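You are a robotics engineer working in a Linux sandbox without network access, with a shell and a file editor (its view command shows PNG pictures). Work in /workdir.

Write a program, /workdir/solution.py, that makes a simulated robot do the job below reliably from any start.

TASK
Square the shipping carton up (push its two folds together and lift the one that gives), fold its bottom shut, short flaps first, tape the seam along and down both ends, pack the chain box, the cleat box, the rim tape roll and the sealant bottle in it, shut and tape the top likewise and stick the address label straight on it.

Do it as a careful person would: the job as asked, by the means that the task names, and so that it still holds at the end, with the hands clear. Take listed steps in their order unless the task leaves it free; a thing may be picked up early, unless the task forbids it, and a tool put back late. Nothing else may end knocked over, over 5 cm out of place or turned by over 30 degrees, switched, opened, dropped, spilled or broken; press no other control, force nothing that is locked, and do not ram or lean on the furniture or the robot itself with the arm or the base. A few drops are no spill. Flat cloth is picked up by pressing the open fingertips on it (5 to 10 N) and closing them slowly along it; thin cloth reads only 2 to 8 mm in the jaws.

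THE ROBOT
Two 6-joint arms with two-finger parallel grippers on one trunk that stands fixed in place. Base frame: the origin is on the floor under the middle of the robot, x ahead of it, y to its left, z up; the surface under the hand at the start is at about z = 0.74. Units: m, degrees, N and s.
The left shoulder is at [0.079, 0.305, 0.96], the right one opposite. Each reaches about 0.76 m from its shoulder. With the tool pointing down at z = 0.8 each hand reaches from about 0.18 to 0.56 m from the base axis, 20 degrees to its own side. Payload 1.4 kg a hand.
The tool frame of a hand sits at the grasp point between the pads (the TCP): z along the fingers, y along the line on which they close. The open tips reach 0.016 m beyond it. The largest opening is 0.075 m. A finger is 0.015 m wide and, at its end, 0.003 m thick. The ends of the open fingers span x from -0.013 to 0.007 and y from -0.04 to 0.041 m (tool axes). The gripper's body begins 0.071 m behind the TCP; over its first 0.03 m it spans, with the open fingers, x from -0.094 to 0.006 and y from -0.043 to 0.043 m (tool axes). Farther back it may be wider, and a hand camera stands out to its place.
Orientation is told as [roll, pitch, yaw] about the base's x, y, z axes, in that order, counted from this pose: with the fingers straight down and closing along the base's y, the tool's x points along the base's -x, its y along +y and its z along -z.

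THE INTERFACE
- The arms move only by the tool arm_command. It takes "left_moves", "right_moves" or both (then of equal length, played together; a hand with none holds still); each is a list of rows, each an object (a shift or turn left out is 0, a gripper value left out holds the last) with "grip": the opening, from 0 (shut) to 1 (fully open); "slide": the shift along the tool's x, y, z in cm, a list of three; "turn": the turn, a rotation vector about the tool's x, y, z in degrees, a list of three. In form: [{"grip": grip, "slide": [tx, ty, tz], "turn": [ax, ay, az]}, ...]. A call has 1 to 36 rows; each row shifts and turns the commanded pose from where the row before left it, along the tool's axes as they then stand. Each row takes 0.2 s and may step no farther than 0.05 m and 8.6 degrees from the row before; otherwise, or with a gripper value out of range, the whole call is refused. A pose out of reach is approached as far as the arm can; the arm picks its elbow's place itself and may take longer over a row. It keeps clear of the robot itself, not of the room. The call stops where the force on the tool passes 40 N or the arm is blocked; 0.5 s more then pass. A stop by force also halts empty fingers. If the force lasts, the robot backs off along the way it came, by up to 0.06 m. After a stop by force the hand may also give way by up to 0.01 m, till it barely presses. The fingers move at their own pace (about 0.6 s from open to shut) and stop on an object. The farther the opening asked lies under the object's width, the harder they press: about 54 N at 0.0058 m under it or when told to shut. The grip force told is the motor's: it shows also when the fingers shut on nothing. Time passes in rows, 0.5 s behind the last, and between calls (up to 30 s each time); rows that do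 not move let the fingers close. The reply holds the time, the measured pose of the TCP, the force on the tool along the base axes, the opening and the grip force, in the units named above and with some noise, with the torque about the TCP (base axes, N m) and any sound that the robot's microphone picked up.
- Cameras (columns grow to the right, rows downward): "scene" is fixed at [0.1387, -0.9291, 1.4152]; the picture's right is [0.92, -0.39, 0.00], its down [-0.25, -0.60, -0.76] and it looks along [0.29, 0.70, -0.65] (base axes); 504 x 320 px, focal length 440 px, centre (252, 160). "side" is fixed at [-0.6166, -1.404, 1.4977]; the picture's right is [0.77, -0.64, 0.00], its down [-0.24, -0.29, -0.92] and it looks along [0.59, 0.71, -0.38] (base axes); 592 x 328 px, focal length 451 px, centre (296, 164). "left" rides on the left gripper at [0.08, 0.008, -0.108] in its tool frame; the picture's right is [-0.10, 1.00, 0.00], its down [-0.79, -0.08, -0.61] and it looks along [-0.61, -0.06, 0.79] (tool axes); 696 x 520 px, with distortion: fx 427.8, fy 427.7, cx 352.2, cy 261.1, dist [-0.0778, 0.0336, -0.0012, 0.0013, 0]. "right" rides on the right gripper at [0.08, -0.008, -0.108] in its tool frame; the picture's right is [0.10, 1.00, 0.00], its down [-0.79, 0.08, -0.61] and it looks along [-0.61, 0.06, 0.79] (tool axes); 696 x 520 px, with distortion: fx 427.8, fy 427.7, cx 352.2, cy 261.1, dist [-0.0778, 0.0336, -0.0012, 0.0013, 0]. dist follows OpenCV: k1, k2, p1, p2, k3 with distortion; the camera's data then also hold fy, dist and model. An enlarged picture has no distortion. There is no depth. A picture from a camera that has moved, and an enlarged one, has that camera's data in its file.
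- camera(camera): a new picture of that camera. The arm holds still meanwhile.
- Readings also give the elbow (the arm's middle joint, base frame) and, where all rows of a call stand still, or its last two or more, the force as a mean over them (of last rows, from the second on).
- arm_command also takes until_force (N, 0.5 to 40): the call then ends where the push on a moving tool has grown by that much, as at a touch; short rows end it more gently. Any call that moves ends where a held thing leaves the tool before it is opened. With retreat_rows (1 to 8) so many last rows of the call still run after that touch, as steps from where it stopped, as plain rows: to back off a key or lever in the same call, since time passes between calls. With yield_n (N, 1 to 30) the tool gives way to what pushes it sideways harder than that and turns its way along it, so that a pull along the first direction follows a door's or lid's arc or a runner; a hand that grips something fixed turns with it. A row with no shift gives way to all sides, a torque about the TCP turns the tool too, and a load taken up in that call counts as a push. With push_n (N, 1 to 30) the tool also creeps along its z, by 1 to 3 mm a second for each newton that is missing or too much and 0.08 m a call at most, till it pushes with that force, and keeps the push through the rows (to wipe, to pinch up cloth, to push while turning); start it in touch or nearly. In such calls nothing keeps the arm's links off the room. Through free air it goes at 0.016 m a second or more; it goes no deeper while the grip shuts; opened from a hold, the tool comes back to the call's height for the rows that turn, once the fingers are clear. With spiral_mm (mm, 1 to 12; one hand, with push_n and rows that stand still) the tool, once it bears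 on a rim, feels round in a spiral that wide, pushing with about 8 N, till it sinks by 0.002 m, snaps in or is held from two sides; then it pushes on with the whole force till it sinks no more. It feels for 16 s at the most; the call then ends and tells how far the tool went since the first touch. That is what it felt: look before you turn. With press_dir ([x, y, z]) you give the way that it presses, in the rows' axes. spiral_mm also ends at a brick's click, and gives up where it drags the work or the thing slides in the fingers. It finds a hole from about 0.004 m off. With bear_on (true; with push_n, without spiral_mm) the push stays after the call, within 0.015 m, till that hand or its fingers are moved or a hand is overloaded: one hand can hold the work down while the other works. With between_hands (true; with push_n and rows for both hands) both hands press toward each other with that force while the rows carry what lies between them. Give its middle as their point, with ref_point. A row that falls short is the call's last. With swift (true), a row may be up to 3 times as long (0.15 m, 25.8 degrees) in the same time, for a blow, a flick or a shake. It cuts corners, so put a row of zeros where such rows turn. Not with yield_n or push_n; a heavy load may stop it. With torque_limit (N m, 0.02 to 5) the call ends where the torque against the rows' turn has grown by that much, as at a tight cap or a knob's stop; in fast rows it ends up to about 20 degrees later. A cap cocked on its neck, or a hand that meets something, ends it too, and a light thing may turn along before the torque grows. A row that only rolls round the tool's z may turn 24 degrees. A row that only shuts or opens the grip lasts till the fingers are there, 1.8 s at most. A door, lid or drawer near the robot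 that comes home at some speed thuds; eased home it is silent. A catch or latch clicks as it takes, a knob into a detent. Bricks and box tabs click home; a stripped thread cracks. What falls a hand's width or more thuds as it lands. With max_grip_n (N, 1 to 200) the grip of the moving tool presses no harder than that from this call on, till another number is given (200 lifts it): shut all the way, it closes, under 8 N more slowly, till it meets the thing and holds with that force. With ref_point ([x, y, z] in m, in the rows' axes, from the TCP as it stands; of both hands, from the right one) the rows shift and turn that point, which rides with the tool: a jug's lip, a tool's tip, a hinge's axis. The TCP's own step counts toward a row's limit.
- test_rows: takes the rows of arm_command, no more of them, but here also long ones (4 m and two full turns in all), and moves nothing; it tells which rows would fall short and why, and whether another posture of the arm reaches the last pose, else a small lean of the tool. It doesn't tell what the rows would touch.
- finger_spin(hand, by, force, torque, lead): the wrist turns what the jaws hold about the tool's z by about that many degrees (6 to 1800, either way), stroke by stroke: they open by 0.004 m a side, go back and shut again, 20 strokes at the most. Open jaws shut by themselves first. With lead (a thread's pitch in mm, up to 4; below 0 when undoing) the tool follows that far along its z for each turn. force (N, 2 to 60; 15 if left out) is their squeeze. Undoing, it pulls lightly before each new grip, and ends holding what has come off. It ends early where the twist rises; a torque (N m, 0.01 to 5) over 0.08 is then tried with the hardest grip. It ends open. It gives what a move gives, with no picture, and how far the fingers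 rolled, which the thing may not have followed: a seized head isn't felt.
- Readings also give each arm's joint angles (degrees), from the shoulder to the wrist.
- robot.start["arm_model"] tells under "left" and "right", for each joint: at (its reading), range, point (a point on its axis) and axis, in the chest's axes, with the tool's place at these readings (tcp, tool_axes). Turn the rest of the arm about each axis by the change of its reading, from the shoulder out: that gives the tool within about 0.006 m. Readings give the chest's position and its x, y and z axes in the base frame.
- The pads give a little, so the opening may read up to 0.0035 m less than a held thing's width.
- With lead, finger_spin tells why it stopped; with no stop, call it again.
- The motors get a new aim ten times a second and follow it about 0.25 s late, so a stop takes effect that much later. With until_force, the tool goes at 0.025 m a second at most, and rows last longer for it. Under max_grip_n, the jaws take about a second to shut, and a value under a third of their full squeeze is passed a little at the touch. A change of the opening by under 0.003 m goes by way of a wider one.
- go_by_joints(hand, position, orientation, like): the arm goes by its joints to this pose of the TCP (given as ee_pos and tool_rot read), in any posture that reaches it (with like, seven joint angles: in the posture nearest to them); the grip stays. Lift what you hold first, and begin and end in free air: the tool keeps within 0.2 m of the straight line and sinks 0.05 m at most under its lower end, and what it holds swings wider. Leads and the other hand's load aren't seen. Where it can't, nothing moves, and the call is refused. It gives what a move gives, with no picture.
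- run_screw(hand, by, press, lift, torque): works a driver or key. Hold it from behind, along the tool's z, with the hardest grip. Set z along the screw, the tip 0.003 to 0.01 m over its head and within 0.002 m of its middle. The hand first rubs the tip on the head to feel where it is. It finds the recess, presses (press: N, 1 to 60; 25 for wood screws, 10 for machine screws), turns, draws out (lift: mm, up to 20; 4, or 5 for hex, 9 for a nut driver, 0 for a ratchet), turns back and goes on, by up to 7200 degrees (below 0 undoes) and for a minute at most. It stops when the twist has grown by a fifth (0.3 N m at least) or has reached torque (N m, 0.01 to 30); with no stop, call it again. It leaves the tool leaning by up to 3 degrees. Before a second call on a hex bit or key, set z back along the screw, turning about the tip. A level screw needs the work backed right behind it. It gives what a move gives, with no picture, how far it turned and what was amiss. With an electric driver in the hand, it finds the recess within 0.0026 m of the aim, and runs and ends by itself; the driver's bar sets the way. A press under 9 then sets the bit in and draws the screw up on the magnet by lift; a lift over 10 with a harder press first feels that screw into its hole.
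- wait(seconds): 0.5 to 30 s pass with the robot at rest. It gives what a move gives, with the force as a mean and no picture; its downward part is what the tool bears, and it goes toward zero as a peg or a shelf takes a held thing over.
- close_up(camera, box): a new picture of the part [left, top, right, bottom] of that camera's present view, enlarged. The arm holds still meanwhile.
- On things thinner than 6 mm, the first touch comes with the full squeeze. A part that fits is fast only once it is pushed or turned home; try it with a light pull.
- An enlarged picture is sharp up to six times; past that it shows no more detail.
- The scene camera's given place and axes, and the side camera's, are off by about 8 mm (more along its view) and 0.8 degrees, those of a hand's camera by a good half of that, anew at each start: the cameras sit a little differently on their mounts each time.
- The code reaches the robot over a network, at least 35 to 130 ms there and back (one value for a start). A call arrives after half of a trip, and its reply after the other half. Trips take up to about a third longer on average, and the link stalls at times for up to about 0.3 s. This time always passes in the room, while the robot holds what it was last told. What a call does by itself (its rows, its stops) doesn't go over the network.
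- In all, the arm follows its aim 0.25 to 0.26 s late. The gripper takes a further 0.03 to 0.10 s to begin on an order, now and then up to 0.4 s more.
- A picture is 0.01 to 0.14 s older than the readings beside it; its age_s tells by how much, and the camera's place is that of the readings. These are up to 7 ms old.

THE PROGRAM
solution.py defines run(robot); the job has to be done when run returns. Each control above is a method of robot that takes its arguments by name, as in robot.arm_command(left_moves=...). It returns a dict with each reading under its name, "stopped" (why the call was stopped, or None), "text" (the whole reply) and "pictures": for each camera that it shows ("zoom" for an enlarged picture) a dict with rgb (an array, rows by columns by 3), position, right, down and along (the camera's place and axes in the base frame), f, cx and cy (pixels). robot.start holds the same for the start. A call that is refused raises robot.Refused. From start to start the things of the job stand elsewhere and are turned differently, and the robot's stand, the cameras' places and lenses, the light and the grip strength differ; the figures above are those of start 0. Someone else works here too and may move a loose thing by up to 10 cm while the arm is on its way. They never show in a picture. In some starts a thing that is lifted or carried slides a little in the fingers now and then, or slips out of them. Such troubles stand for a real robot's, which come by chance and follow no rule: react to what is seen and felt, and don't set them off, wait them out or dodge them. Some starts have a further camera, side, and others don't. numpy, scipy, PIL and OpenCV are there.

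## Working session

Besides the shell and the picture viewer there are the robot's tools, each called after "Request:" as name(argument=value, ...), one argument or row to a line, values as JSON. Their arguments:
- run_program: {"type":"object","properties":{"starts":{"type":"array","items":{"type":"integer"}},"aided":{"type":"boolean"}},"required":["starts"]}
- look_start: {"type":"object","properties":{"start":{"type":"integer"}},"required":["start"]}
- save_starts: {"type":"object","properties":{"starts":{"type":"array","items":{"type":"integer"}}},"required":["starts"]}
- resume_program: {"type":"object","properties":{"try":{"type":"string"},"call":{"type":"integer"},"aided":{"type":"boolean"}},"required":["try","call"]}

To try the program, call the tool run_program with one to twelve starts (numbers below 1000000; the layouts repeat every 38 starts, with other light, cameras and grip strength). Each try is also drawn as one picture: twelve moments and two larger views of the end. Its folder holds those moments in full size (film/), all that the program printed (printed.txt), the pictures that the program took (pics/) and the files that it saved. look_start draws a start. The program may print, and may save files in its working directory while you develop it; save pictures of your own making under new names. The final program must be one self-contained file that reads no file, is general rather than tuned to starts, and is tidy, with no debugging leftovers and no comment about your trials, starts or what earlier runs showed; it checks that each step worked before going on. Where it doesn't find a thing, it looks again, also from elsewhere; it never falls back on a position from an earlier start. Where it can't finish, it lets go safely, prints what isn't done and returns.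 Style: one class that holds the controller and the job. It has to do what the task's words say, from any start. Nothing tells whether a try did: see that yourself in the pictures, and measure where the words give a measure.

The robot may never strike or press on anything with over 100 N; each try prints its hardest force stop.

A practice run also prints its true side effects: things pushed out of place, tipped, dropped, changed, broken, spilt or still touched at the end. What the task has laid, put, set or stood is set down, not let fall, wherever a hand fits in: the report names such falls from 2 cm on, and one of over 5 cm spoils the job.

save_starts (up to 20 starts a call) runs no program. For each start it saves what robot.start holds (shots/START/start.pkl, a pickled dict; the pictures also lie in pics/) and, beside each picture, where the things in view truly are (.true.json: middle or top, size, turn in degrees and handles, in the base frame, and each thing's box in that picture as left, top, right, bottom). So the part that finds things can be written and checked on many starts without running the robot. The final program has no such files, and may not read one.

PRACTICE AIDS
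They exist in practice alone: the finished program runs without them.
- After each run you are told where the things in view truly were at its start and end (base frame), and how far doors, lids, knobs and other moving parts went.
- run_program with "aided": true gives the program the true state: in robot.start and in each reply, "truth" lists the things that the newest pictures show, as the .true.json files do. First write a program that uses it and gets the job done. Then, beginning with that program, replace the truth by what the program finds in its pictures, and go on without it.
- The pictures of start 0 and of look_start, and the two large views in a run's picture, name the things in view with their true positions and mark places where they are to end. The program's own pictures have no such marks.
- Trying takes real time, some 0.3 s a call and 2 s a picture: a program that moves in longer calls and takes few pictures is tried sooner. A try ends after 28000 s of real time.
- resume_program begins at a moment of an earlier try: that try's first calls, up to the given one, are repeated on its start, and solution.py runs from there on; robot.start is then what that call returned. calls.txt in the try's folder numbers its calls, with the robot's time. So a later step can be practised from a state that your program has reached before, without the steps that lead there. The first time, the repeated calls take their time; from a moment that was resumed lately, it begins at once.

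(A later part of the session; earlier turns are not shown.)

```bash
cd /workdir; grep -n "TRUNK\|fold_leans\|at_fold\|TRAIL" job.py | cut -c1-170; sed -n '/def clear(/,/def pack(/p' job.py
```

```text
27:TRAIL = 14.5
31:TRUNK = [(np.array([0.04, 0, 0.8]), np.eye(3), np.array([0.125, 0.45, 0.065])), (np.array([-0.05, 0, 1.3]), np.eye(3), np.array([0.04, 0.04, 0.5]))]
481:        q = q - self.errors[hand][:6] + np.clip(np.degrees((levers @ force + bearing) / STIFFNESS), -TRAIL, TRAIL)
572:        return stack(self.fixtures + TRUNK + [box for name, pose in self.things.items() if name not in but for box in bounds(name, pose)])
1107:    def at_fold(hand, flat, lean, angle=2, back=0., up=0., forked=False):
1125:        opening = 0 if hand == 'left' else FORK if forked else UPPER_LAYER / self.at_fold(hand, flat, lean)[1][2, 1] - 0.006
1129:    def fold_leans(self, flat, boxes):
1133:            poses = [self.at_fold(hand, flat, lean, angle, 0.008, 0.002 * (hand == 'right'))
1137:            return (min(self.fit(hand, poses, body, boxes), 8) - 2 * max(np.abs(trail).max() - TRAIL + 1, 0)
1155:                best = max(best, (min(room, 4, self.fold_leans(shifted, boxes)[0]) - 30 * abs(by), by))
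1181:            return *self.at_fold(hand, flat, leans[hand], angle, back + backs[hand], up + ups[hand], forked and hand == 'right'), force
1194:        leans, backs, ups = self.fold_leans(flat, self.obstacles('flat carton'))[1], dict.fromkeys(HANDS, 0.), dict.fromkeys(HANDS, 0.)
        def clear(way, wanted):
            for q in way[self.random.permutation(len(way))]:
                gap, at = room(q)
                if gap < min(wanted, *(g - 0.002 + 0.25 * np.linalg.norm(at - p) for g, p in ends)):
                    return False
            return True

        def through(knots):
            return np.vstack([np.linspace(a, b, 2 + int(np.abs((b - a) * SWAY).max() / 1.5))[1:] for a, b in zip(knots, knots[1:])])

        body, boxes, other = self.body(hand), self.obstacles(), self.other_arm(hand)
        start = self.solve(hand, *self.goal[hand][:2])[0]
        ends = [room(start), room(end)]
        for wanted in (0.03, 0.015, 0.005):
            best, shortest = None, np.inf
            for attempt in range(1500):
                stops = [[], [0.5], [0.1, 0.9], [0.05, 0.5, 0.95]][attempt and 1 + attempt % 3]
                spread = min(0.03 * attempt + 2, 25) / SWAY
                knots = [start, *(np.clip(start + (end - start) * a + self.random.normal(0, spread * min(a, 1 - a) ** 0.5),
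                                          LOW + [8, 8, 30, 8, 12, 8], HIGH - [8, 8, 8, 8, 12, 8]) for a in stops), end]
                length = np.linalg.norm(np.diff(knots, axis=0) * SWAY, axis=1).sum()
                if length < shortest and clear(through(knots), wanted):
                    best, shortest, found = through(knots), length, attempt
                if best is not None and (found == 0 or attempt > found + 150):
                    break
            if best is not None:
                return best
        raise Trouble(f'the {hand} arm finds no clear way')

    def travel(self, hand, point, axes, grip=None):
        """Goes through free air to this pose; the jaws close before the way, or open after it."""
        end, margin = self.solve(hand, np.asarray(point, float), axes)
        if margin < -3:
            raise Trouble(f'the {hand} arm cannot reach far enough')
        wider = 0 if grip is None else grip * SPAN - self.opening(hand)
        if wider < -0.002:
            self.grip(hand, grip)
        self.move({hand: [self.place(hand, q) for q in self.route(hand, end)[::-2][::-1]]}, step=0.045, swing=8)
        if hand in self.adrift or np.linalg.norm(self.pose(hand)[0] - point) > 0.02:
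            tcp, axes = self.sent[hand]
            self.act('go_by_joints', hand=hand, position=tcp.tolist(),
                     orientation=Rotation.from_matrix(axes @ DOWN).as_euler('xyz', degrees=True).tolist())
            self.adrift.discard(hand)
        if wider > 0.002:
            self.grip(hand, grip)

    def rest(self, hand):
        """Takes the hand off to its side, out of the other's way and out of the cameras' sight."""
        self.work_with(hand, TIP)
        point = np.array([0.05, 0.58 * SIDE[hand], 0.98])
        if hand in self.adrift or np.linalg.norm(self.goal[hand][0] - point) > 0.01:
            self.travel(hand, point, tool(90 * SIDE[hand], 0, 0, 180))

    def take(self, grasp):
        """Takes a thing with this grasp, or a little higher if the jaws meet a wider part, and lifts it."""
        hand = grasp.hand
        self.rest(HANDS[hand == 'left'])
        self.work_with(hand, TIP)
        self.travel(hand, grasp.pose[0] - grasp.way, grasp.pose[1], grip=grasp.opening / SPAN)
        point, axes = grasp.pose = self.glance(grasp.name, hand)(*grasp.pose)
        if self.margin(hand, [(point + Z * 0.06, axes)]) < -3:
            raise Trouble(f'the {grasp.name} lies too far off for this grasp')
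        self.go(hand, point - grasp.way * 0.42, axes, step=0.012)
        self.settle(hand)
        self.shift(hand, grasp.way * 0.42, step=0.008)
        self.grip(hand, 0, grasp.squeeze)
        for _ in range(2):
            if self.opening(hand) > grasp.width + 0.004:
                self.grip(hand, grasp.opening / SPAN)
                self.shift(hand, Z * 0.004)
                self.grip(hand, 0, grasp.squeeze)
        if abs(self.opening(hand) - grasp.width + 0.001) > 0.008:
            raise Trouble(f'the {grasp.name} is not in the jaws as it should be')
        grasp.lying, self.held[hand] = self.things.pop(grasp.name), grasp
        self.load[hand], self.cargo[hand] = grasp.load, grasp.cargo
        self.go(hand, point + Z * 0.07, step=0.015)

    def put(self, hand, point, axes, over=0.06, leeway=0.035):
        """Sets down what the hand holds, coming in from over this pose, and draws back."""
        def above(up):
            """The pose this far above, leaning outwards by what the wrist cannot bend."""
            q = self.solve(hand, point + Z * up, axes)[0]
            return point + Z * up, turn(forward(hand, q)[1][3], -0.6 * max(q[3] - HIGH[3] + 7, 0)) @ axes

        grasp = self.held[hand]
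        self.work_with(hand, TIP)
        self.travel(hand, *above(over))
        self.settle(hand)
        for up in np.linspace(over, 0.015, int(over / 0.04) + 1)[1:]:
            self.go(hand, *above(up), self.goal[hand][2], step=0.012)
            if np.linalg.norm(self.pose(hand)[0] - self.goal[hand][0]) > leeway:
                raise Trouble(f'something is in the way of the {grasp.name}')
        self.settle(hand)
        self.shift(hand, -Z * 0.015, step=0.006)
        self.unload(hand)
        self.move({hand: [self.goal[hand]]}, step=0.01, grip={hand: (self.opening(hand) + grasp.play) / SPAN})
        self.move({hand: [above(over * 0.6), above(over)] if grasp.name in GOODS else [(point - axes[:, 2] * 0.08, axes)]}, step=0.012)

    def put_back(self, hand):
        grasp = self.held[hand]
        self.put(hand, *(grasp.home or grasp.pose))

    def unload(self, hand):
        """Notes that the hand holds nothing any more, and that what it held is somewhere below."""
        if hand in self.held:
            grasp, (point, axes) = self.held.pop(hand), self.pose(hand)
            middle = point + axes @ (grasp.load[1] - self.point[hand])
            turned = azimuth(axes[:, 1]) - azimuth(grasp.pose[1][:, 1])
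            self.things[grasp.name] = np.r_[middle[:2], grasp.lying[2], grasp.lying[3] + turned, grasp.lying[4:]]
            self.lost.add(grasp.name)
        self.load[hand], self.cargo[hand] = (0, NONE), np.zeros((0, 4))

    # ---- seeing ----

    def camera_place(self, view, errors=None):
        errors = self.errors[view.camera] if errors is None else errors
        if view.joints is None:
            return view.position + errors[6:9] / 1000, spin(errors[9:12]) @ view.axes
        _, _, tcp, axes = forward(view.camera, view.joints + errors[:6])
        return tcp + errors[12:] / 1000 + axes @ (view.position + errors[6:9] / 1000), axes @ spin(errors[9:12]) @ view.axes

    def view_of(self, camera, picture):
        """A picture made ready for measuring: its lens, its place, what the robot hides in it and its colours."""
        view = SimpleNamespace(
            camera=camera, rgb=picture['rgb'], position=np.array(picture['position']), joints=None,
            axes=Rotation.from_matrix(np.column_stack([picture[k] for k in ('right', 'down', 'along')])).as_matrix(),
            focal=np.array([picture['f'], picture.get('fy', picture['f'])]), centre=np.array([picture['cx'], picture['cy']]) - 0.5,
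            distortion=picture.get('dist', [0] * 4)[:4], free=np.full(picture['rgb'].shape[:2], 255, np.uint8))
        if camera in HANDS:
            tcp, axes = self.read_pose(camera)
            view.position, view.axes = (view.position - tcp) @ axes + self.mount[camera], axes.T @ view.axes
            for part in finger_shape(self.opening(camera))[0]:
                paint(view.free, pixels(view, (view.position, view.axes), part), 0)
            view.joints, view.free = inverse(camera, tcp, axes)[0], cv2.erode(view.free, np.ones((9, 9)))
            view.free[round(len(view.free) * 0.77):] = 0
        place = self.camera_place(view)
        rim = np.array([place[1] @ heading(a) for a in range(0, 360, 45)])
        for hand in set(HANDS) - {camera}:
            q = self.joints(hand)
            balls = self.balls(hand, q, hand_balls(self.opening(hand)))
            for group in *np.split(balls, [15, 30, 42, 46, 51, 53]), *np.split(pillar(hand, q)[[0, 1, 1, -1]], 2):
                group = group[(group[:, :3] - place[0]) @ place[1][:, 2] > 0.02]
                if len(group):
                    paint(view.free, pixels(view, place, (group[:, None, :3] + (group[:, 3, None, None] + 0.008) * rim).reshape(-1, 3)), 0)
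        logs = np.log(cv2.GaussianBlur(view.rgb.astype(np.float32), (0, 0), 0.7) + 5)
        tint = np.array([logs[..., 0] - logs[..., 1], logs[..., 2] - logs[..., 1]])
        grey = (np.hypot(*tint) < 0.27) & (view.free > 0) & (logs[..., 1] > 3.7) & (logs.max(2) < 5.5)
        view.tint = (tint - np.median(tint[:, grey], axis=1)[:, None, None] if grey.any() else tint).astype(np.float16)
        spots = pixels(view, place, block(np.arange(0.32, 0.58, 0.005), np.arange(-0.6, 0.5, 0.005), [TABLE]))[None]
        table = sample(view.rgb, spots)[sample(grey.astype(np.uint8), spots) > 0]
        view.brightness = float(np.median(table if len(table) > 50 else view.rgb))
        return view

    def search(self, name, guess, views, reach, turns):
        """The pose near a guess, shifted within reach and turned, at which the thing's colours match the views best."""
        corners = solids(name, guess)[0]
        size = np.linalg.norm(corners - guess[:3], axis=1).max()
        cell = max(size / 25, 0.003)
        height, half = (corners[:, 2].max() * 2 + corners[:, 2].min()) / 3, int((size * 1.5 + 0.02) / cell)
        steps = np.arange(-half - int(reach / cell), half + int(reach / cell) + 1) * cell
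        plane = block(guess[0] + steps, guess[1] + steps, [height]).reshape(len(steps), -1, 3)
        scores, witnesses = np.zeros((len(turns), len(steps) - 2 * half, len(steps) - 2 * half)), 2
        shapes = [solids(name, np.r_[guess[:3], guess[3] + by, guess[4:]]) for by in turns]
        for view in views:
            place = self.camera_place(view)
            spots = pixels(view, place, plane)
            free = sample(view.free, spots) > 200
            seen = (sample(colour_map(view, SHAPES[name][0]), spots) - 0.3) * free
            witnesses = witnesses + cv2.blur(free.astype(np.float32), (half, half))[half:-half, half:-half]
            for score, (corners, parts) in zip(scores, shapes if free.any() else []):
                rays = corners - place[0]
                shadow = place[0] + rays * (height - place[0][2]) / np.minimum(rays[:, 2:], -0.02)
                image = render((2 * half + 1,) * 2, (shadow - guess[:3])[:, 1::-1] / cell + half, corners, parts, place[0])
                inside = (image == 2).astype(np.float32)
                around = np.maximum(cv2.dilate(inside, np.ones((7, 7))), image == 1) - inside
                weights = inside / max(inside.sum(), 1) - 0.8 * around / max(around.sum(), 1)
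                score += cv2.matchTemplate(seen.astype(np.float32), weights.astype(np.float32), cv2.TM_CCORR)
        k, i, j = np.unravel_index((scores / witnesses).argmax(), scores.shape)
        return np.r_[guess[0] + steps[i + half], guess[1] + steps[j + half], guess[2], guess[3] + turns[k], guess[4:]]

    def search_card(self, guess, views, reach):
        """The pose near a guess at which the leaning card's foot and sides stand out best."""
        steps, turns, scores = np.arange(-reach, reach, 0.01), range(-15, 16, 5), 0
        places = guess[:3] + block(steps, steps, [0])
        for view, (out, sign) in itertools.product(views, ((-0.009, 1), (0.009, -1))):
            white = (colour_map(view, 'white') - 0.5) * (view.free > 0)
            rim = np.vstack([block([-out], np.linspace(-0.2, 0.2, 8), [0]), block((0.02, 0.06, 0.1, 0.14), (0.21 + out, -0.21 - out), [0])])
            rims = np.vstack([rim @ axes_of(np.r_[NONE, by, guess[4:]]).T for by in turns])
            scores = scores + sign * sample(white, pixels(view, self.camera_place(view), places[:, None] + rims))
        i, k = divmod(scores.reshape(-1, len(rim)).sum(1).argmax(), len(turns))
        return np.r_[places[i], turns[k], guess[4:]]

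    def sight(self, name, pose, view, reach, boxes):
        """Finds the thing's outline in a view, within reach (metres) of where this pose would put it and not behind the boxes."""
        place = self.camera_place(view)
        corners, parts = solids(name, pose)
        spots = pixels(view, place, corners)
        scale = view.focal[0] / np.linalg.norm(pose[:3] - place[0])
        image = render(view.free.shape, spots, corners, parts, place[0])
        pieces = [(0, 1, 0.5)]
        for a, b, _ in (part for part in parts if part[2]):
            hull = a + cv2.convexHull(spots[a:b].astype(np.float32), returnPoints=False)[:, 0]
            for i, j in zip(hull, np.roll(hull, -1)):
                count = int(min(np.linalg.norm(spots[j] - spots[i]) / 7 + 0.7, 60))
                pieces += [(i, j, (k + 0.5) / count) for k in range(count)]
        first, second, share = (np.array(column) for column in zip(*pieces))
        mix = np.zeros((len(share), len(corners)))
        mix[range(len(share)), first], mix[range(len(share)), second] = 1 - share, share
        at, normals = pixels(view, place, mix @ corners), (spots[second] - spots[first]) @ [[0, -1], [1, 0]]
        normals /= np.linalg.norm(normals, axis=1, keepdims=True) + 1e-9
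        span = max(reach * scale, 2.5)
        steps = np.arange(-int(2 * span) - 4, int(2 * span) + 5) / 2
        lines = at[:, None] + normals[:, None] * steps[:, None]
        shown = sample(image, at[:, None] + normals[:, None] * [[-1.5], [2]]) == 2
        free = sample(view.free, lines) > 250
        visible = shown[:, 0] & ~shown[:, 1] & free[:, np.abs(steps) <= 3].all(1)
< truncated lines 229-641 >
....005, 0.005)
        self.move({'left': [tip('left', 2, -Z * 2)], 'right': [tip('right', angle + 2, -along * 1.5 - Z * 9)]}, step=0.008)
        self.move({'left': [tip('left', 2, NONE, 0.002, 0.003), tip('left', 2, NONE, 0.012, 0.03), tip('left', 2, NONE, 0.04, 0.11)]}, step=0.015)
        self.rest('left')
        self.move({'right': [tip('right', angle, -along - Z * force) for angle, force in ((112, 7), (122, 5), (135, 4))]}, step=0.006)
        for angle in (143, 150, 157):
            self.go('right', *tip('right', angle, -along - Z * 3), step=0.006)
            if rise('right') > 0.006:
                break
        self.call('wait', seconds=4)
        self.move({'right': [tip('right', 130, -Z * 1.2), tip('right', 100, -Z * 0.8), tip('right', 92, NONE, 0, 0.04)]}, step=0.006)
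        self.work_with('right', TIP)

    def square(self):
        for _ in range(6):
            known = self.things['flat carton']
            flat = self.look_for('flat carton', [np.r_[known[:6], angle] for angle in sorted((2, 12, 25, 45, 65, 87), key=lambda a: abs(a - known[6]))], 30)
            if flat[6] > 81:
                break
            by = self.clear()
            if by:
                self.nudge(flat, by)
            else:
                self.open_up(flat)
        else:
            raise Trouble('the carton does not stay square')
        del self.things['flat carton']
        self.things['carton'] = np.r_[flat[:3] + axes_of(flat) @ [SHORT * cos(flat[6]), WALL / 2 + FLAP, SHORT + BOARD / 2],
                                      flat[3] + 180, 0, -90, FLAP, 90 - flat[6], np.zeros(5)]
        self.former = self.things['carton'].copy()

    def stand_up(self, lying):
        """Pinches the upper flap of the lying carton and stands the carton on the spot."""
        def way(side, first):
            poses = []
            for a, b, lift, tilt, pitch in STANDING_UP:
                along = heading(bearing + (SEAM - 90 - bearing) * b)
                axes = frame(along * cos(max(pitch, first)) - Z * sin(max(pitch, first)), cross(along, Z) * side)
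                at = (start + (end - start) * a + along * (width * sin(tilt) - length * cos(tilt))
                      + Z * (lift + length * sin(tilt) + width * cos(tilt)))
                poses.append((at - (axes[:, 2] if tilt else along) * 0.048, axes))
            return [(poses[0][0] - poses[0][1][:, 2] * 0.06, poses[0][1]), *poses]

        if abs(lying[7]) > 20:
            raise Trouble('the carton is not square')
        width, length, bearing = 2 * SHORT, lying[6] + WALL, wrap(lying[3] - 90)
        start, end = np.r_[lying[:2], TABLE + 0.001] - heading(lying[3]) * SHORT * sin(lying[7]), SPOT - heading(SEAM - 90) * SHORT
        self.rest('left')
        self.work_with('right', NONE)
        poses = max((way(side, first) for first in (30, 35, 40, 45) for side in (1, -1)), key=lambda w: min(self.margin('right', w), 8))
        self.travel('right', *poses[0], grip=0.8)
        self.check_unmoved('carton')
        self.go('right', *poses[1], step=0.012)
        self.grip('right', 0)
        self.things['carton'] = np.r_[SPOT, SEAM, 0, 0, lying[6:]]
        self.move({'right': poses[2:]}, step=0.015, swing=4)
        self.grip('right', 0.45)
        self.shift('right', -self.goal['right'][1][:, 2] * 0.055)
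        self.work_with('right', TIP)

    def pinch_ends(self, stages):
        """Leads two fingertips on the carton's ends through stages (see pinch)."""
        def pinch(hand, lean, middle, seam, across, height, force, away=0.):
            out = heading(seam) * SIDE[hand]
            return (np.r_[middle[:2], TABLE + height] + heading(seam - 90) * across + out * (LONG + 0.004 + away),
                    tool(seam, *lean), -out * force)

        ways = {hand: max(([pinch(hand, lean, *stage) for stage in ((*stages[0], 0.025), *stages)] for lean in PIVOT_LEANS[hand]),
                          key=lambda way: min(self.margin(hand, way), 2)) for hand in HANDS}
        self.rest('right')
        for hand in HANDS:
            self.travel(hand, *ways[hand][0][:2], grip=0)
        self.check_unmoved('carton')
        self.move(ways, step=0.007)

    def lay_down(self):
        """Takes the carton between two fingertips, off its middle, so that it swings onto its side as it is lifted."""
        top, seam = self.carton
        self.pinch_ends([(top, seam, *stage) for stage in LAYING_DOWN])
        self.things['carton'] = np.r_[(top + heading(seam - 90) * 0.093)[:2], TABLE + SHORT + BOARD / 2, seam, 0, -90, np.zeros(7)]

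    def centre(self):
        """Takes the standing carton between two fingertips and sets it on its spot."""
        (top, seam), height = self.carton, self.things['carton'][6] + 0.075
        self.pinch_ends([*((top, seam, 0, height + up, force) for up, force in ((0, 0), (0, 6), (0.015, 6))),
                         *((SPOT, SEAM, 0, height + up, *rest) for up, *rest in ((0.015, 6), (0, 6), (0, 0), (0.01, 0, 0.03)))])
        self.things['carton'] = np.r_[SPOT, SEAM, self.things['carton'][4:]]

    def hinge(self, hand, long):
        """Middle of the hinge of this hand's long or short flap, and the way outwards there."""
        top, seam = self.carton
        out = heading(seam - 90 * long) * SIDE[hand]
        return top - Z * 0.004 * (not long) + out * (SHORT if long else LONG), out

    def on_flap(self, hand, long, angle, force=0., away=0., radius=0.057):
        """Pose and force of a fingertip on the outside of this hand's long or short flap."""
        seam = self.carton[1]
        hinge, out = self.hinge(hand, long)
        along, normal = Z * cos(angle) - out * sin(angle), out * cos(angle) + Z * sin(angle)
        aside = heading(seam - 90) * 0.005 * (not long)
        axes = tool(seam, *blend((LONG_LEANS if long else SHORT_LEANS)[hand], angle))
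        return hinge + aside + along * radius + normal * (BOARD / 2 + proud(axes, normal) + away), axes, -normal * force

    def fold(self, long, hands, last):
        """Folds flaps step by step, pushing as hard as they need. A hand without a flap backs the wall across from it."""
        flaps, backers = [9 + FLAPS.index((hand, long)) for hand in hands], set(HANDS) - set(hands)
        first, extra = min(self.things['carton'][flaps]), dict.fromkeys(hands, 0)
        self.rest('right')
        for hand in HANDS:
            angle, radius = (0, -0.012) if hand in backers else (first, 0.057)
            self.travel(hand, *self.on_flap(hand, long, angle, 0, 0.017, radius)[:2], grip=0)
        self.check_unmoved('carton')
        for angle in (first, *(angle for angle in (0, 10, 20, 29, *np.linspace(40, last, last // 14)) if angle > first + 5)):
            usual = (6.5 if long else 4.7) * min((angle - first) / 22, 1)
            for _ in range(6):
                ways = {hand: [self.on_flap(hand, long, angle, usual + extra[hand])] for hand in hands}
                for backer in backers:
                    out = self.hinge(backer, long)[1]
                    ways[backer] = [self.on_flap(backer, long, 0, max(ways[hands[0]][0][2] @ out, 0), radius=-0.012)]
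                self.move(ways, step=0.008)
                lags = []
                for hand in hands:
                    lag, missing = self.lag(hand, self.on_flap(hand, long, angle, 1)[2])
                    extra[hand] = np.clip(extra[hand] + missing, -min(usual, 2), 7 * (angle > first))
                    lags.append(lag)
                if max(lags) < 0.005 + 0.005 * (angle > (75 if long else 125)) or angle == first:
                    break
            else:
                if angle > last - 15:
                    break
                if long and angle < 30:
                    self.things['carton'][9:11] = 75
                raise Trouble('a flap does not give')
            self.things['carton'][flaps] = max(first, 0.55 * angle)
        self.call('wait', seconds=9)
        rest = self.things['carton'][flaps] = 0.6 * last
        self.move({hand: [*(self.on_flap(hand, long, rest + (last - rest) * a, usual * a) for a in (0.75, 0.5, 0.25, 0)),
                          self.on_flap(hand, long, rest - 8, away=0.01)] for hand in hands}, step=0.012)
        for backer in backers:
            self.go(backer, *self.on_flap(backer, long, 0, away=0.025, radius=0)[:2])

    def ready(self, folded=0):
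        """Sees to it that the carton stands on its spot with so many of its upper flaps folded, and gives its pose."""
        for turn_number in range(9):
            pose = self.look_at_carton()
            short, long = pose[9:11], pose[11:]
            if pose[5]:
                self.stand_up(pose)
            elif turn_number < 3 and (np.linalg.norm(pose[:2] - SPOT[:2]) > 0.04 or abs(wrap(pose[3] - SEAM)) > 10):
                self.centre()
            elif folded > 0 and min(short) < 80 and max(long) < 30:
                self.fold(False, HANDS if np.ptp(short) < 15 else [HANDS[short.argmin()]], 153)
            elif folded > 2 and min(long) < 40:
                self.fold(True, [HANDS[int(long[0] >= 40)]], 86)
            else:
                return pose
        raise Trouble('the carton does not stay as it is left')

    def turn_over(self):
        for _ in range(3):
            if not self.ready()[6]:
                return
            self.lay_down()
        raise Trouble('the carton does not turn over')

    # ---- the goods ----

    @staticmethod
    def hold(name, pose, yaw, lean, sideways, offset=0., rise=0.):
        """Pose of the fingertips that hold one of the goods from above, by offset beyond its middle and by rise higher than usual."""
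        height = 2 * extents(name, pose)[2]
        depth = min(GOODS[name][0][2], height - 0.01) + 0.01 * (abs(sin(sideways)) - max(sin(lean), 0)) - rise
        return np.r_[pose[:2], TABLE + height - depth] + heading(yaw) * offset, tool(yaw, lean, sideways, 0)

    def best_grasp(self, hand, name, pose, style, boxes, width=None):
        """The best way for a hand to hold one of the goods in this style."""
        options, width = [], width or 2 * extents(name, pose)[1]
        yaws = [pose[3] + 180 * (style[0] > 0)] if pose[4] else range(0, 360, 15) if name in ROUND else [pose[3], pose[3] + 180]
        for play in (0.018, 0.01):
            body = hand_balls(width + play)
            for yaw in yaws:
                at, axes = self.hold(name, pose, yaw, *style)
                room = self.fit(hand, [(at, axes), (at + Z * 0.07, axes)], body, boxes)
                if room > -50:
                    room = min(room, 1000 * self.clutter_gap(self.balls(hand, self.solve(hand, at, axes)[0], body)) + 3)
                options.append((min(room, 6) + 200 * (play - 0.018), width + play, at, axes))
        worth, opening, at, axes = max(options, key=lambda option: option[0])
        balls = goods_balls(name, pose)
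        return SimpleNamespace(hand=hand, name=name, worth=worth, pose=(at, axes), home=None, way=-Z * 0.05, width=width, opening=opening,
                               play=0.009, squeeze=25, cargo=np.c_[TIP + (balls[:, :3] - at) @ axes, balls[:, 3]],
                               load=(GOODS[name][1], TIP + (pose[:3] - at) @ axes))

    def packing_grasp(self, name, pose, boxes):
        return self.best_grasp('right', name, pose, PACKING[name][2], boxes, PACKING[name][3])

    def any_grasps(self, name):
        """All ways to take one of the goods, each with the style of setting it down upright, the best first."""
        pose, boxes, ways = self.things[name], self.obstacles(name), []
        for hand, (taking, putting) in itertools.product(HANDS, STYLES[bool(pose[4]) + 2 * bool(pose[5])]):
            grasp = self.best_grasp(hand, name, pose, taking, boxes)
            grasp.worth -= abs(taking[0]) / 40 + abs(taking[1]) / 10
            ways.append((grasp, putting))
        return sorted(ways, key=lambda way: -way[0].worth)

    def set_aside(self, name, zones, worth):
        """Moves one of the goods to the free place outside the zones that is worth most, and sets it upright there; tells whether
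        there was such a place."""
        boxes, height, places = self.obstacles(name), GOODS[name][0][2], []
        others = [part[1:] for part in boxes]
        for x, y, yaw in block(np.arange(self.front + 0.035, 0.6, 0.02), np.arange(-0.4, 0.5, 0.02), [0] if name in ROUND else range(0, 180, 30)):
            pose = np.array([x, y, TABLE + height, yaw, 0, 0])
            balls = goods_balls(name, pose)
            room = min(box_gaps(balls, others).min(), self.clutter_gap(balls))
            if room > 0.012 and balls[:, 0].min() > self.front + 0.005 and (not zones or box_gaps(balls, stack(zones)).min() > 0.008):
                places.append((200 * min(room, 0.04) + worth(pose), pose))
        ways, tried, tipped = self.any_grasps(name), set(), self.things[name][4:].any()
        for grasp, style in ways:
            if (grasp.hand, style) in tried or grasp.worth < min(0, ways[0][0].worth - 2):
                continue
            tried.add((grasp.hand, style))
            best = -np.inf, None
            for merit, pose in sorted(places, key=lambda place: -place[0]):
                if merit + 4 > best[0]:
                    there = self.best_grasp(grasp.hand, name, pose, style, boxes)
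                    if there.worth > 0 and not zones:
                        there.worth = min(there.worth, max(self.packing_grasp(name, pose, boxes).worth, 0.1 * tipped))
                    if there.worth > 0:
                        best = max(best, (merit + there.worth, there.pose), key=lambda option: option[0])
            if best[1]:
                self.take(grasp)
                self.put(grasp.hand, *best[1])
                self.find_lost()
                return True
        return False

    def clear(self):
        """Moves the goods that lie where the carton is to be worked on, and tells how far the carton is to be slid first."""
        def zones(name):
            height = 2 * GOODS[name][0][2]
            return [(SPOT, turn(Z, SEAM), np.array([0.185, 0.15, 0.3])),
                    (flat[:3] + heading(flat[3]) * (GABLE + by) / 2, axes_of(flat), np.array([0.21 + height + abs(by) / 2, 0.108 + height, 0.3]))]

        flat = self.things['flat carton']
        by = self.best_shift(flat) if flat[6] <= 7 else 0
        for _ in range(2 * len(GOODS)):
            names = [name for name in GOODS if box_gaps(goods_balls(name, self.things[name]), stack(zones(name))).min() < 0]
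            if not names:
                return by
            name = max(names, key=lambda name: self.any_grasps(name)[0][0].worth)
            start = self.look_for(name)
            if not self.set_aside(name, zones(name), lambda pose: 30 * min(np.linalg.norm(pose[:2] - HANDOVER[:2]), 0.12)
                                  - 10 * np.linalg.norm(pose[:2] - start[:2])):
                break
        raise Trouble('the table cannot be cleared')

    def pack(self, name):
```

```bash
cd /workdir; awk '/^== 8/,0' runs/077_start65/trace.txt | grep 'chain box\|take:\|Trying' | cut -c1-150 | head -22;  awk '/^== 10/,0' runs/077_start67/trace.txt | grep 'roll \|take:\|Trying\|TROUBLE\| at |' | cut -c1-170 | head -22; sed -n '/    def hold(/,/def clear(/p' job.py
```

```text
== 8 pack the chain box [call 386, t 903, real 943, cpu 68]
   [392] found chain box 3v 1.00/80 u0.4 [393 226 754] 106  err [-4 -1 0] 0.1
   take right chain box [393, 226, 751] open 68 worth 3.8
   [396] take:662 |r [390 221 806] e[-3 -4 5] a0 F[0 0 -2] w68
   [397] glance chain box 1v 0.46/65 u2.1 [395 222 754] 106  err [-2 -4 0] 0.1
   !! TROUBLE ['pack:1501', 'set_aside:1461', 'take:663', 'glance:1014']
Trying to pack the chain box: the chain box is not where it was
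   [416] found chain box 3v 0.84/62 u0.5 [396 226 754] 106  err [-1 0 0] -0.0
   take right chain box [396, 226, 751] open 68 worth 3.8
   [420] take:662 |r [393 222 801] e[-3 -4 0] a0 F[0 -1 0] w68
   [421] glance chain box 1v 0.36/77 u2.3 [395 222 754] 106  err [-2 -4 0] 0.4
   !! TROUBLE ['pack:1501', 'set_aside:1461', 'take:663', 'glance:1014']
Trying to pack the chain box: the chain box is not where it was
   [439] found chain box 3v 0.81/107 u0.4 [397 228 754] 106  err [0 1 0] 0.1
   take right chain box [397, 228, 751] open 68 worth 3.8
   [444] take:662 |r [394 227 799] e[-2 -1 -2] a0 F[0 -1 0] w68
   [445] glance chain box 1v 0.34/77 u2.1 [393 239 754] 107  err [-4 12 0] 1.2
   !! TROUBLE ['pack:1501', 'set_aside:1461', 'take:663', 'glance:1014']
Trying to pack the chain box: the chain box is not where it was
   [463] found chain box 3v 0.66/127 u0.4 [392 226 754] 286  err [-5 -1 0] -0.0
   take right chain box [392, 226, 751] open 68 worth 3.8
   [467] take:662 |r [387 223 804] e[-5 -2 3] a0 F[0 0 -1] w68
== 10 pack the rim tape roll [call 525, t 1119, real 1157, cpu 83]
   [537] found rim tape roll 3v 1.00/73 u0.5 [648 -32 753] 0  err [0 2 0] 0.0
   take left rim tape roll [648, -32, 748] open 66 worth -6.9
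   [539] take:662 |l [649 -30 795] e[1 2 -3] a1 F[-1 0 1] w66
   [540] glance rim tape roll 1v 1.00/72 u0.5 [647 -32 753] 0  err [-1 2 0] 0.0
   [541] take:666 |l [655 -36 785] e[9 -4 16] a2 F[1 0 -2] w66
   [542] take:667 |l [657 -36 787] e[10 -4 17] a3 F[0 0 -3] w66
   [543] take:667 |l [641 -27 764] e[-5 5 -6] a2 F[0 0 -2] w66
   [544] take:667 |l [638 -27 757] e[-9 5 -12] a3 F[2 -1 -2] w66
   [545] take:668 |l [640 -27 759] e[-7 4 11] a3 F[7 -3 -8] w66
   !! TROUBLE ['pack:1501', 'set_aside:1461', 'take:669', 'grip:569', 'act:530']
   [547] at |l [649 -32 747] e[0 0 0] a0 F[-1 0 -1] |r [48 -577 978] e[0 0 0] a0 F[0 0 1] w75
Trying to pack the rim tape roll: the arms stopped: stopped in row 1 (left hand): the force on the tool passed its limit at 40 N (the readings are from after the stop); t
   [568] found rim tape roll 3v 1.00/64 u0.7 [685 -39 753] 0  err [0 0 0] 0.0
   take right rim tape roll [685, -39, 751] open 74 worth -66.5
   !! TROUBLE ['pack:1501', 'set_aside:1461', 'take:662', 'travel:637']
   [570] at |l [50 582 980] e[0 2 0] a0 F[0 0 0] w75 |r [50 -579 980] e[0 1 0] a0 F[0 0 0] w75
Trying to pack the rim tape roll: the right arm cannot reach far enough
   [583] found rim tape roll 3v 1.00/83 u0.5 [685 -40 753] 0  err [0 0 0] 0.0
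   take right rim tape roll [685, -40, 751] open 74 worth -65.5
   !! TROUBLE ['pack:1501', 'set_aside:1461', 'take:662', 'travel:637']
   [585] at |l [51 580 979] e[1 0 -1] a0 F[0 0 1] w75 |r [48 -579 981] e[-2 1 1] a0 F[0 0 0] w75
    def hold(name, pose, yaw, lean, sideways, offset=0., rise=0.):
        """Pose of the fingertips that hold one of the goods from above, by offset beyond its middle and by rise higher than usual."""
        height = 2 * extents(name, pose)[2]
        depth = min(GOODS[name][0][2], height - 0.01) + 0.01 * (abs(sin(sideways)) - max(sin(lean), 0)) - rise
        return np.r_[pose[:2], TABLE + height - depth] + heading(yaw) * offset, tool(yaw, lean, sideways, 0)

    def best_grasp(self, hand, name, pose, style, boxes, width=None):
        """The best way for a hand to hold one of the goods in this style."""
        options, width = [], width or 2 * extents(name, pose)[1]
        yaws = [pose[3] + 180 * (style[0] > 0)] if pose[4] else range(0, 360, 15) if name in ROUND else [pose[3], pose[3] + 180]
        for play in (0.018, 0.01):
            body = hand_balls(width + play)
            for yaw in yaws:
                at, axes = self.hold(name, pose, yaw, *style)
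                room = self.fit(hand, [(at, axes), (at + Z * 0.07, axes)], body, boxes)
                if room > -50:
                    room = min(room, 1000 * self.clutter_gap(self.balls(hand, self.solve(hand, at, axes)[0], body)) + 3)
                options.append((min(room, 6) + 200 * (play - 0.018), width + play, at, axes))
        worth, opening, at, axes = max(options, key=lambda option: option[0])
        balls = goods_balls(name, pose)
        return SimpleNamespace(hand=hand, name=name, worth=worth, pose=(at, axes), home=None, way=-Z * 0.05, width=width, opening=opening,
                               play=0.009, squeeze=25, cargo=np.c_[TIP + (balls[:, :3] - at) @ axes, balls[:, 3]],
                               load=(GOODS[name][1], TIP + (pose[:3] - at) @ axes))

    def packing_grasp(self, name, pose, boxes):
        return self.best_grasp('right', name, pose, PACKING[name][2], boxes, PACKING[name][3])

    def any_grasps(self, name):
        """All ways to take one of the goods, each with the style of setting it down upright, the best first."""
        pose, boxes, ways = self.things[name], self.obstacles(name), []
        for hand, (taking, putting) in itertools.product(HANDS, STYLES[bool(pose[4]) + 2 * bool(pose[5])]):
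            grasp = self.best_grasp(hand, name, pose, taking, boxes)
            grasp.worth -= abs(taking[0]) / 40 + abs(taking[1]) / 10
            ways.append((grasp, putting))
        return sorted(ways, key=lambda way: -way[0].worth)

    def set_aside(self, name, zones, worth):
        """Moves one of the goods to the free place outside the zones that is worth most, and sets it upright there; tells whether
        there was such a place."""
        boxes, height, places = self.obstacles(name), GOODS[name][0][2], []
        others = [part[1:] for part in boxes]
        for x, y, yaw in block(np.arange(self.front + 0.035, 0.6, 0.02), np.arange(-0.4, 0.5, 0.02), [0] if name in ROUND else range(0, 180, 30)):
            pose = np.array([x, y, TABLE + height, yaw, 0, 0])
            balls = goods_balls(name, pose)
            room = min(box_gaps(balls, others).min(), self.clutter_gap(balls))
            if room > 0.012 and balls[:, 0].min() > self.front + 0.005 and (not zones or box_gaps(balls, stack(zones)).min() > 0.008):
                places.append((200 * min(room, 0.04) + worth(pose), pose))
        ways, tried, tipped = self.any_grasps(name), set(), self.things[name][4:].any()
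        for grasp, style in ways:
            if (grasp.hand, style) in tried or grasp.worth < min(0, ways[0][0].worth - 2):
                continue
            tried.add((grasp.hand, style))
            best = -np.inf, None
            for merit, pose in sorted(places, key=lambda place: -place[0]):
                if merit + 4 > best[0]:
                    there = self.best_grasp(grasp.hand, name, pose, style, boxes)
                    if there.worth > 0 and not zones:
                        there.worth = min(there.worth, max(self.packing_grasp(name, pose, boxes).worth, 0.1 * tipped))
                    if there.worth > 0:
                        best = max(best, (merit + there.worth, there.pose), key=lambda option: option[0])
            if best[1]:
                self.take(grasp)
                self.put(grasp.hand, *best[1])
                self.find_lost()
                return True
        return False

    def clear(self):
```

```bash
cd /workdir && wc -l job.py && diff job.py tmp/job_077.py && echo same; grep -n '^    def \|^class \|^def ' job.py
```

```text
1882 job.py
same
96:def unit(v):
100:def sin(degrees):
104:def cos(degrees):
108:def heading(azimuth):
112:def azimuth(v):
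116:def wrap(angle, period=360):
120:def cross(a, b):
124:def spin(vector):
129:def turn(axis, degrees):
133:def turn_between(a, b):
138:def frame(z, x):
144:def tool(bearing, along, across, camera):
150:def proud(axes, way):
155:def blend(table, key):
160:def forward(hand, q):
179:def inverse(hand, tcp, axes):
198:def hand_balls(opening):
212:def arm_balls(hand, q, held):
221:def pillar(hand, q):
227:def box_gaps(balls, boxes):
234:def ball_gap(a, b):
238:def hidden(points, eye, boxes):
244:def block(x, y, z):
248:def drum(radius, z, x=0., y=0.):
252:def tube_shape(angle):
262:def carton_shape(foot, skew, sway, *angles):
274:def box_shape(name):
281:def bottle_shape():
286:def finger_shape(opening):
305:def axes_of(pose):
310:def doubt_of(name, pose):
316:def solids(name, pose):
323:def bounds(name, pose):
343:def stack(boxes):
347:def extents(name, pose):
352:def postures(name, pose):
358:def goods_balls(name, pose):
364:def pixels(view, place, points):
375:def sample(image, spots):
380:def paint(image, spots, value):
384:def render(size, spots, corners, parts, eye):
392:def colour_map(view, colour):
407:class Packer:
410:    def __init__(self, robot):
429:    def call(self, control, **arguments):
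439:    def read_pose(self, hand):
443:    def opening(self, hand):
446:    def joints(self, hand):
450:    def place(self, hand, q):
455:    def pose(self, hand):
458:    def solve(self, hand, point, axes):
461:    def margin(self, hand, poses):
464:    def work_with(self, hand, point):
470:    def levers(self, hand, q):
477:    def aim(self, hand, point, axes, force):
484:    def felt(self, hand):
493:    def between(starts, ends, step, swing):
504:    def move(self, ways, step=0.03, swing=7, grip=None):
524:    def act(self, control, **arguments):
532:    def recover(self, why):
546:    def go(self, hand, point, axes=None, force=NONE, **options):
549:    def shift(self, hand, by, **options):
553:    def lag(self, hand, way):
558:    def settle(self, hand, within=0.002):
568:    def grip(self, hand, opening, force=200):
571:    def obstacles(self, *but):
574:    def body(self, hand, opening=None):
577:    def balls(self, hand, q, body):
580:    def other_arm(self, hand):
585:    def room(self, hand, q, body, boxes, other):
590:    def fit(self, hand, poses, body, boxes):
599:    def route(self, hand, end):
633:    def travel(self, hand, point, axes, grip=None):
650:    def rest(self, hand):
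657:    def take(self, grasp):
681:    def put(self, hand, point, axes, over=0.06, leeway=0.035):
702:    def put_back(self, hand):
706:    def unload(self, hand):
718:    def camera_place(self, view, errors=None):
725:    def view_of(self, camera, picture):
757:    def search(self, name, guess, views, reach, turns):
784:    def search_card(self, guess, views, reach):
796:    def sight(self, name, pose, view, reach, boxes):
833:    def adjust(self, fits, cameras=()):
859:    def look_again(self, fit, views, reach):
863:    def refine(self, name, guess, doubt, views, reaches=(0.012, 0.006, 0.004)):
870:    def find_fingers(self, hand, picture):
878:    def calibrate(self, pose, views):
890:    def recalibrate(self, views):
902:    def picture(self, hand):
905:    def overviews(self, points):
918:    def peer(self, hand, points, others=(), but=None):
944:    def find(self, name, views, guesses, reach=0.12, swing=180):
966:    def look_for(self, name, guesses=None, swing=180):
984:    def shows_inside(self, name):
999:    def find_lost(self):
1009:    def glance(self, name, hand):
1019:    def check_unmoved(self, name):
1026:    def map_table(self, views):
1044:    def clutter_gap(self, balls):
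1049:    def survey(self):
1090:    def carton(self):
1095:    def look_at_carton(self):
1107:    def at_fold(hand, flat, lean, angle=2, back=0., up=0., forked=False):
1122:    def face_fold(self, hand, flat, lean, forked=False):
1129:    def fold_leans(self, flat, boxes):
1146:    def best_shift(self, flat):
1158:    def nudge(self, flat, by):
1177:    def open_up(self, flat):
1245:    def square(self):
1263:    def stand_up(self, lying):
1292:    def pinch_ends(self, stages):
1307:    def lay_down(self):
1313:    def centre(self):
1320:    def hinge(self, hand, long):
1326:    def on_flap(self, hand, long, angle, force=0., away=0., radius=0.057):
1335:    def fold(self, long, hands, last):
1373:    def ready(self, folded=0):
1390:    def turn_over(self):
1400:    def hold(name, pose, yaw, lean, sideways, offset=0., rise=0.):
1406:    def best_grasp(self, hand, name, pose, style, boxes, width=None):
1424:    def packing_grasp(self, name, pose, boxes):
1427:    def any_grasps(self, name):
1436:    def set_aside(self, name, zones, worth):
1467:    def clear(self):
1487:    def pack(self, name):
1515:    def gun_grasp(self, pose, side=0, lean=25, twist=0, cant=0):
1526:    def working_grasp(self, pose):
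1529:    def gun_yard(self, yaw):
1533:    def pass_yard(self):
1538:    def fetch_gun(self):
1556:    def take_gun(self):
1569:    def tidy_gun(self):
1579:    def gun_at(self, along, up, tilt):
1586:    def hold_down(self):
1597:    def brace(self):
1604:    def lift_off(self, hand):
1608:    def sight_roller(self):
1628:    def lay_strip(self):
1718:    def taped(self):
1740:    def tape(self):
1754:    def stick_label(self):
1799:    def label_slant(self):
1808:    def label(self):
1820:    def back_off(self, hand):
1836:    def let_go(self):
1847:    def steps(self):
1856:    def attempt(self, title, step):
1869:    def run(self):
1881:def run(robot):
```

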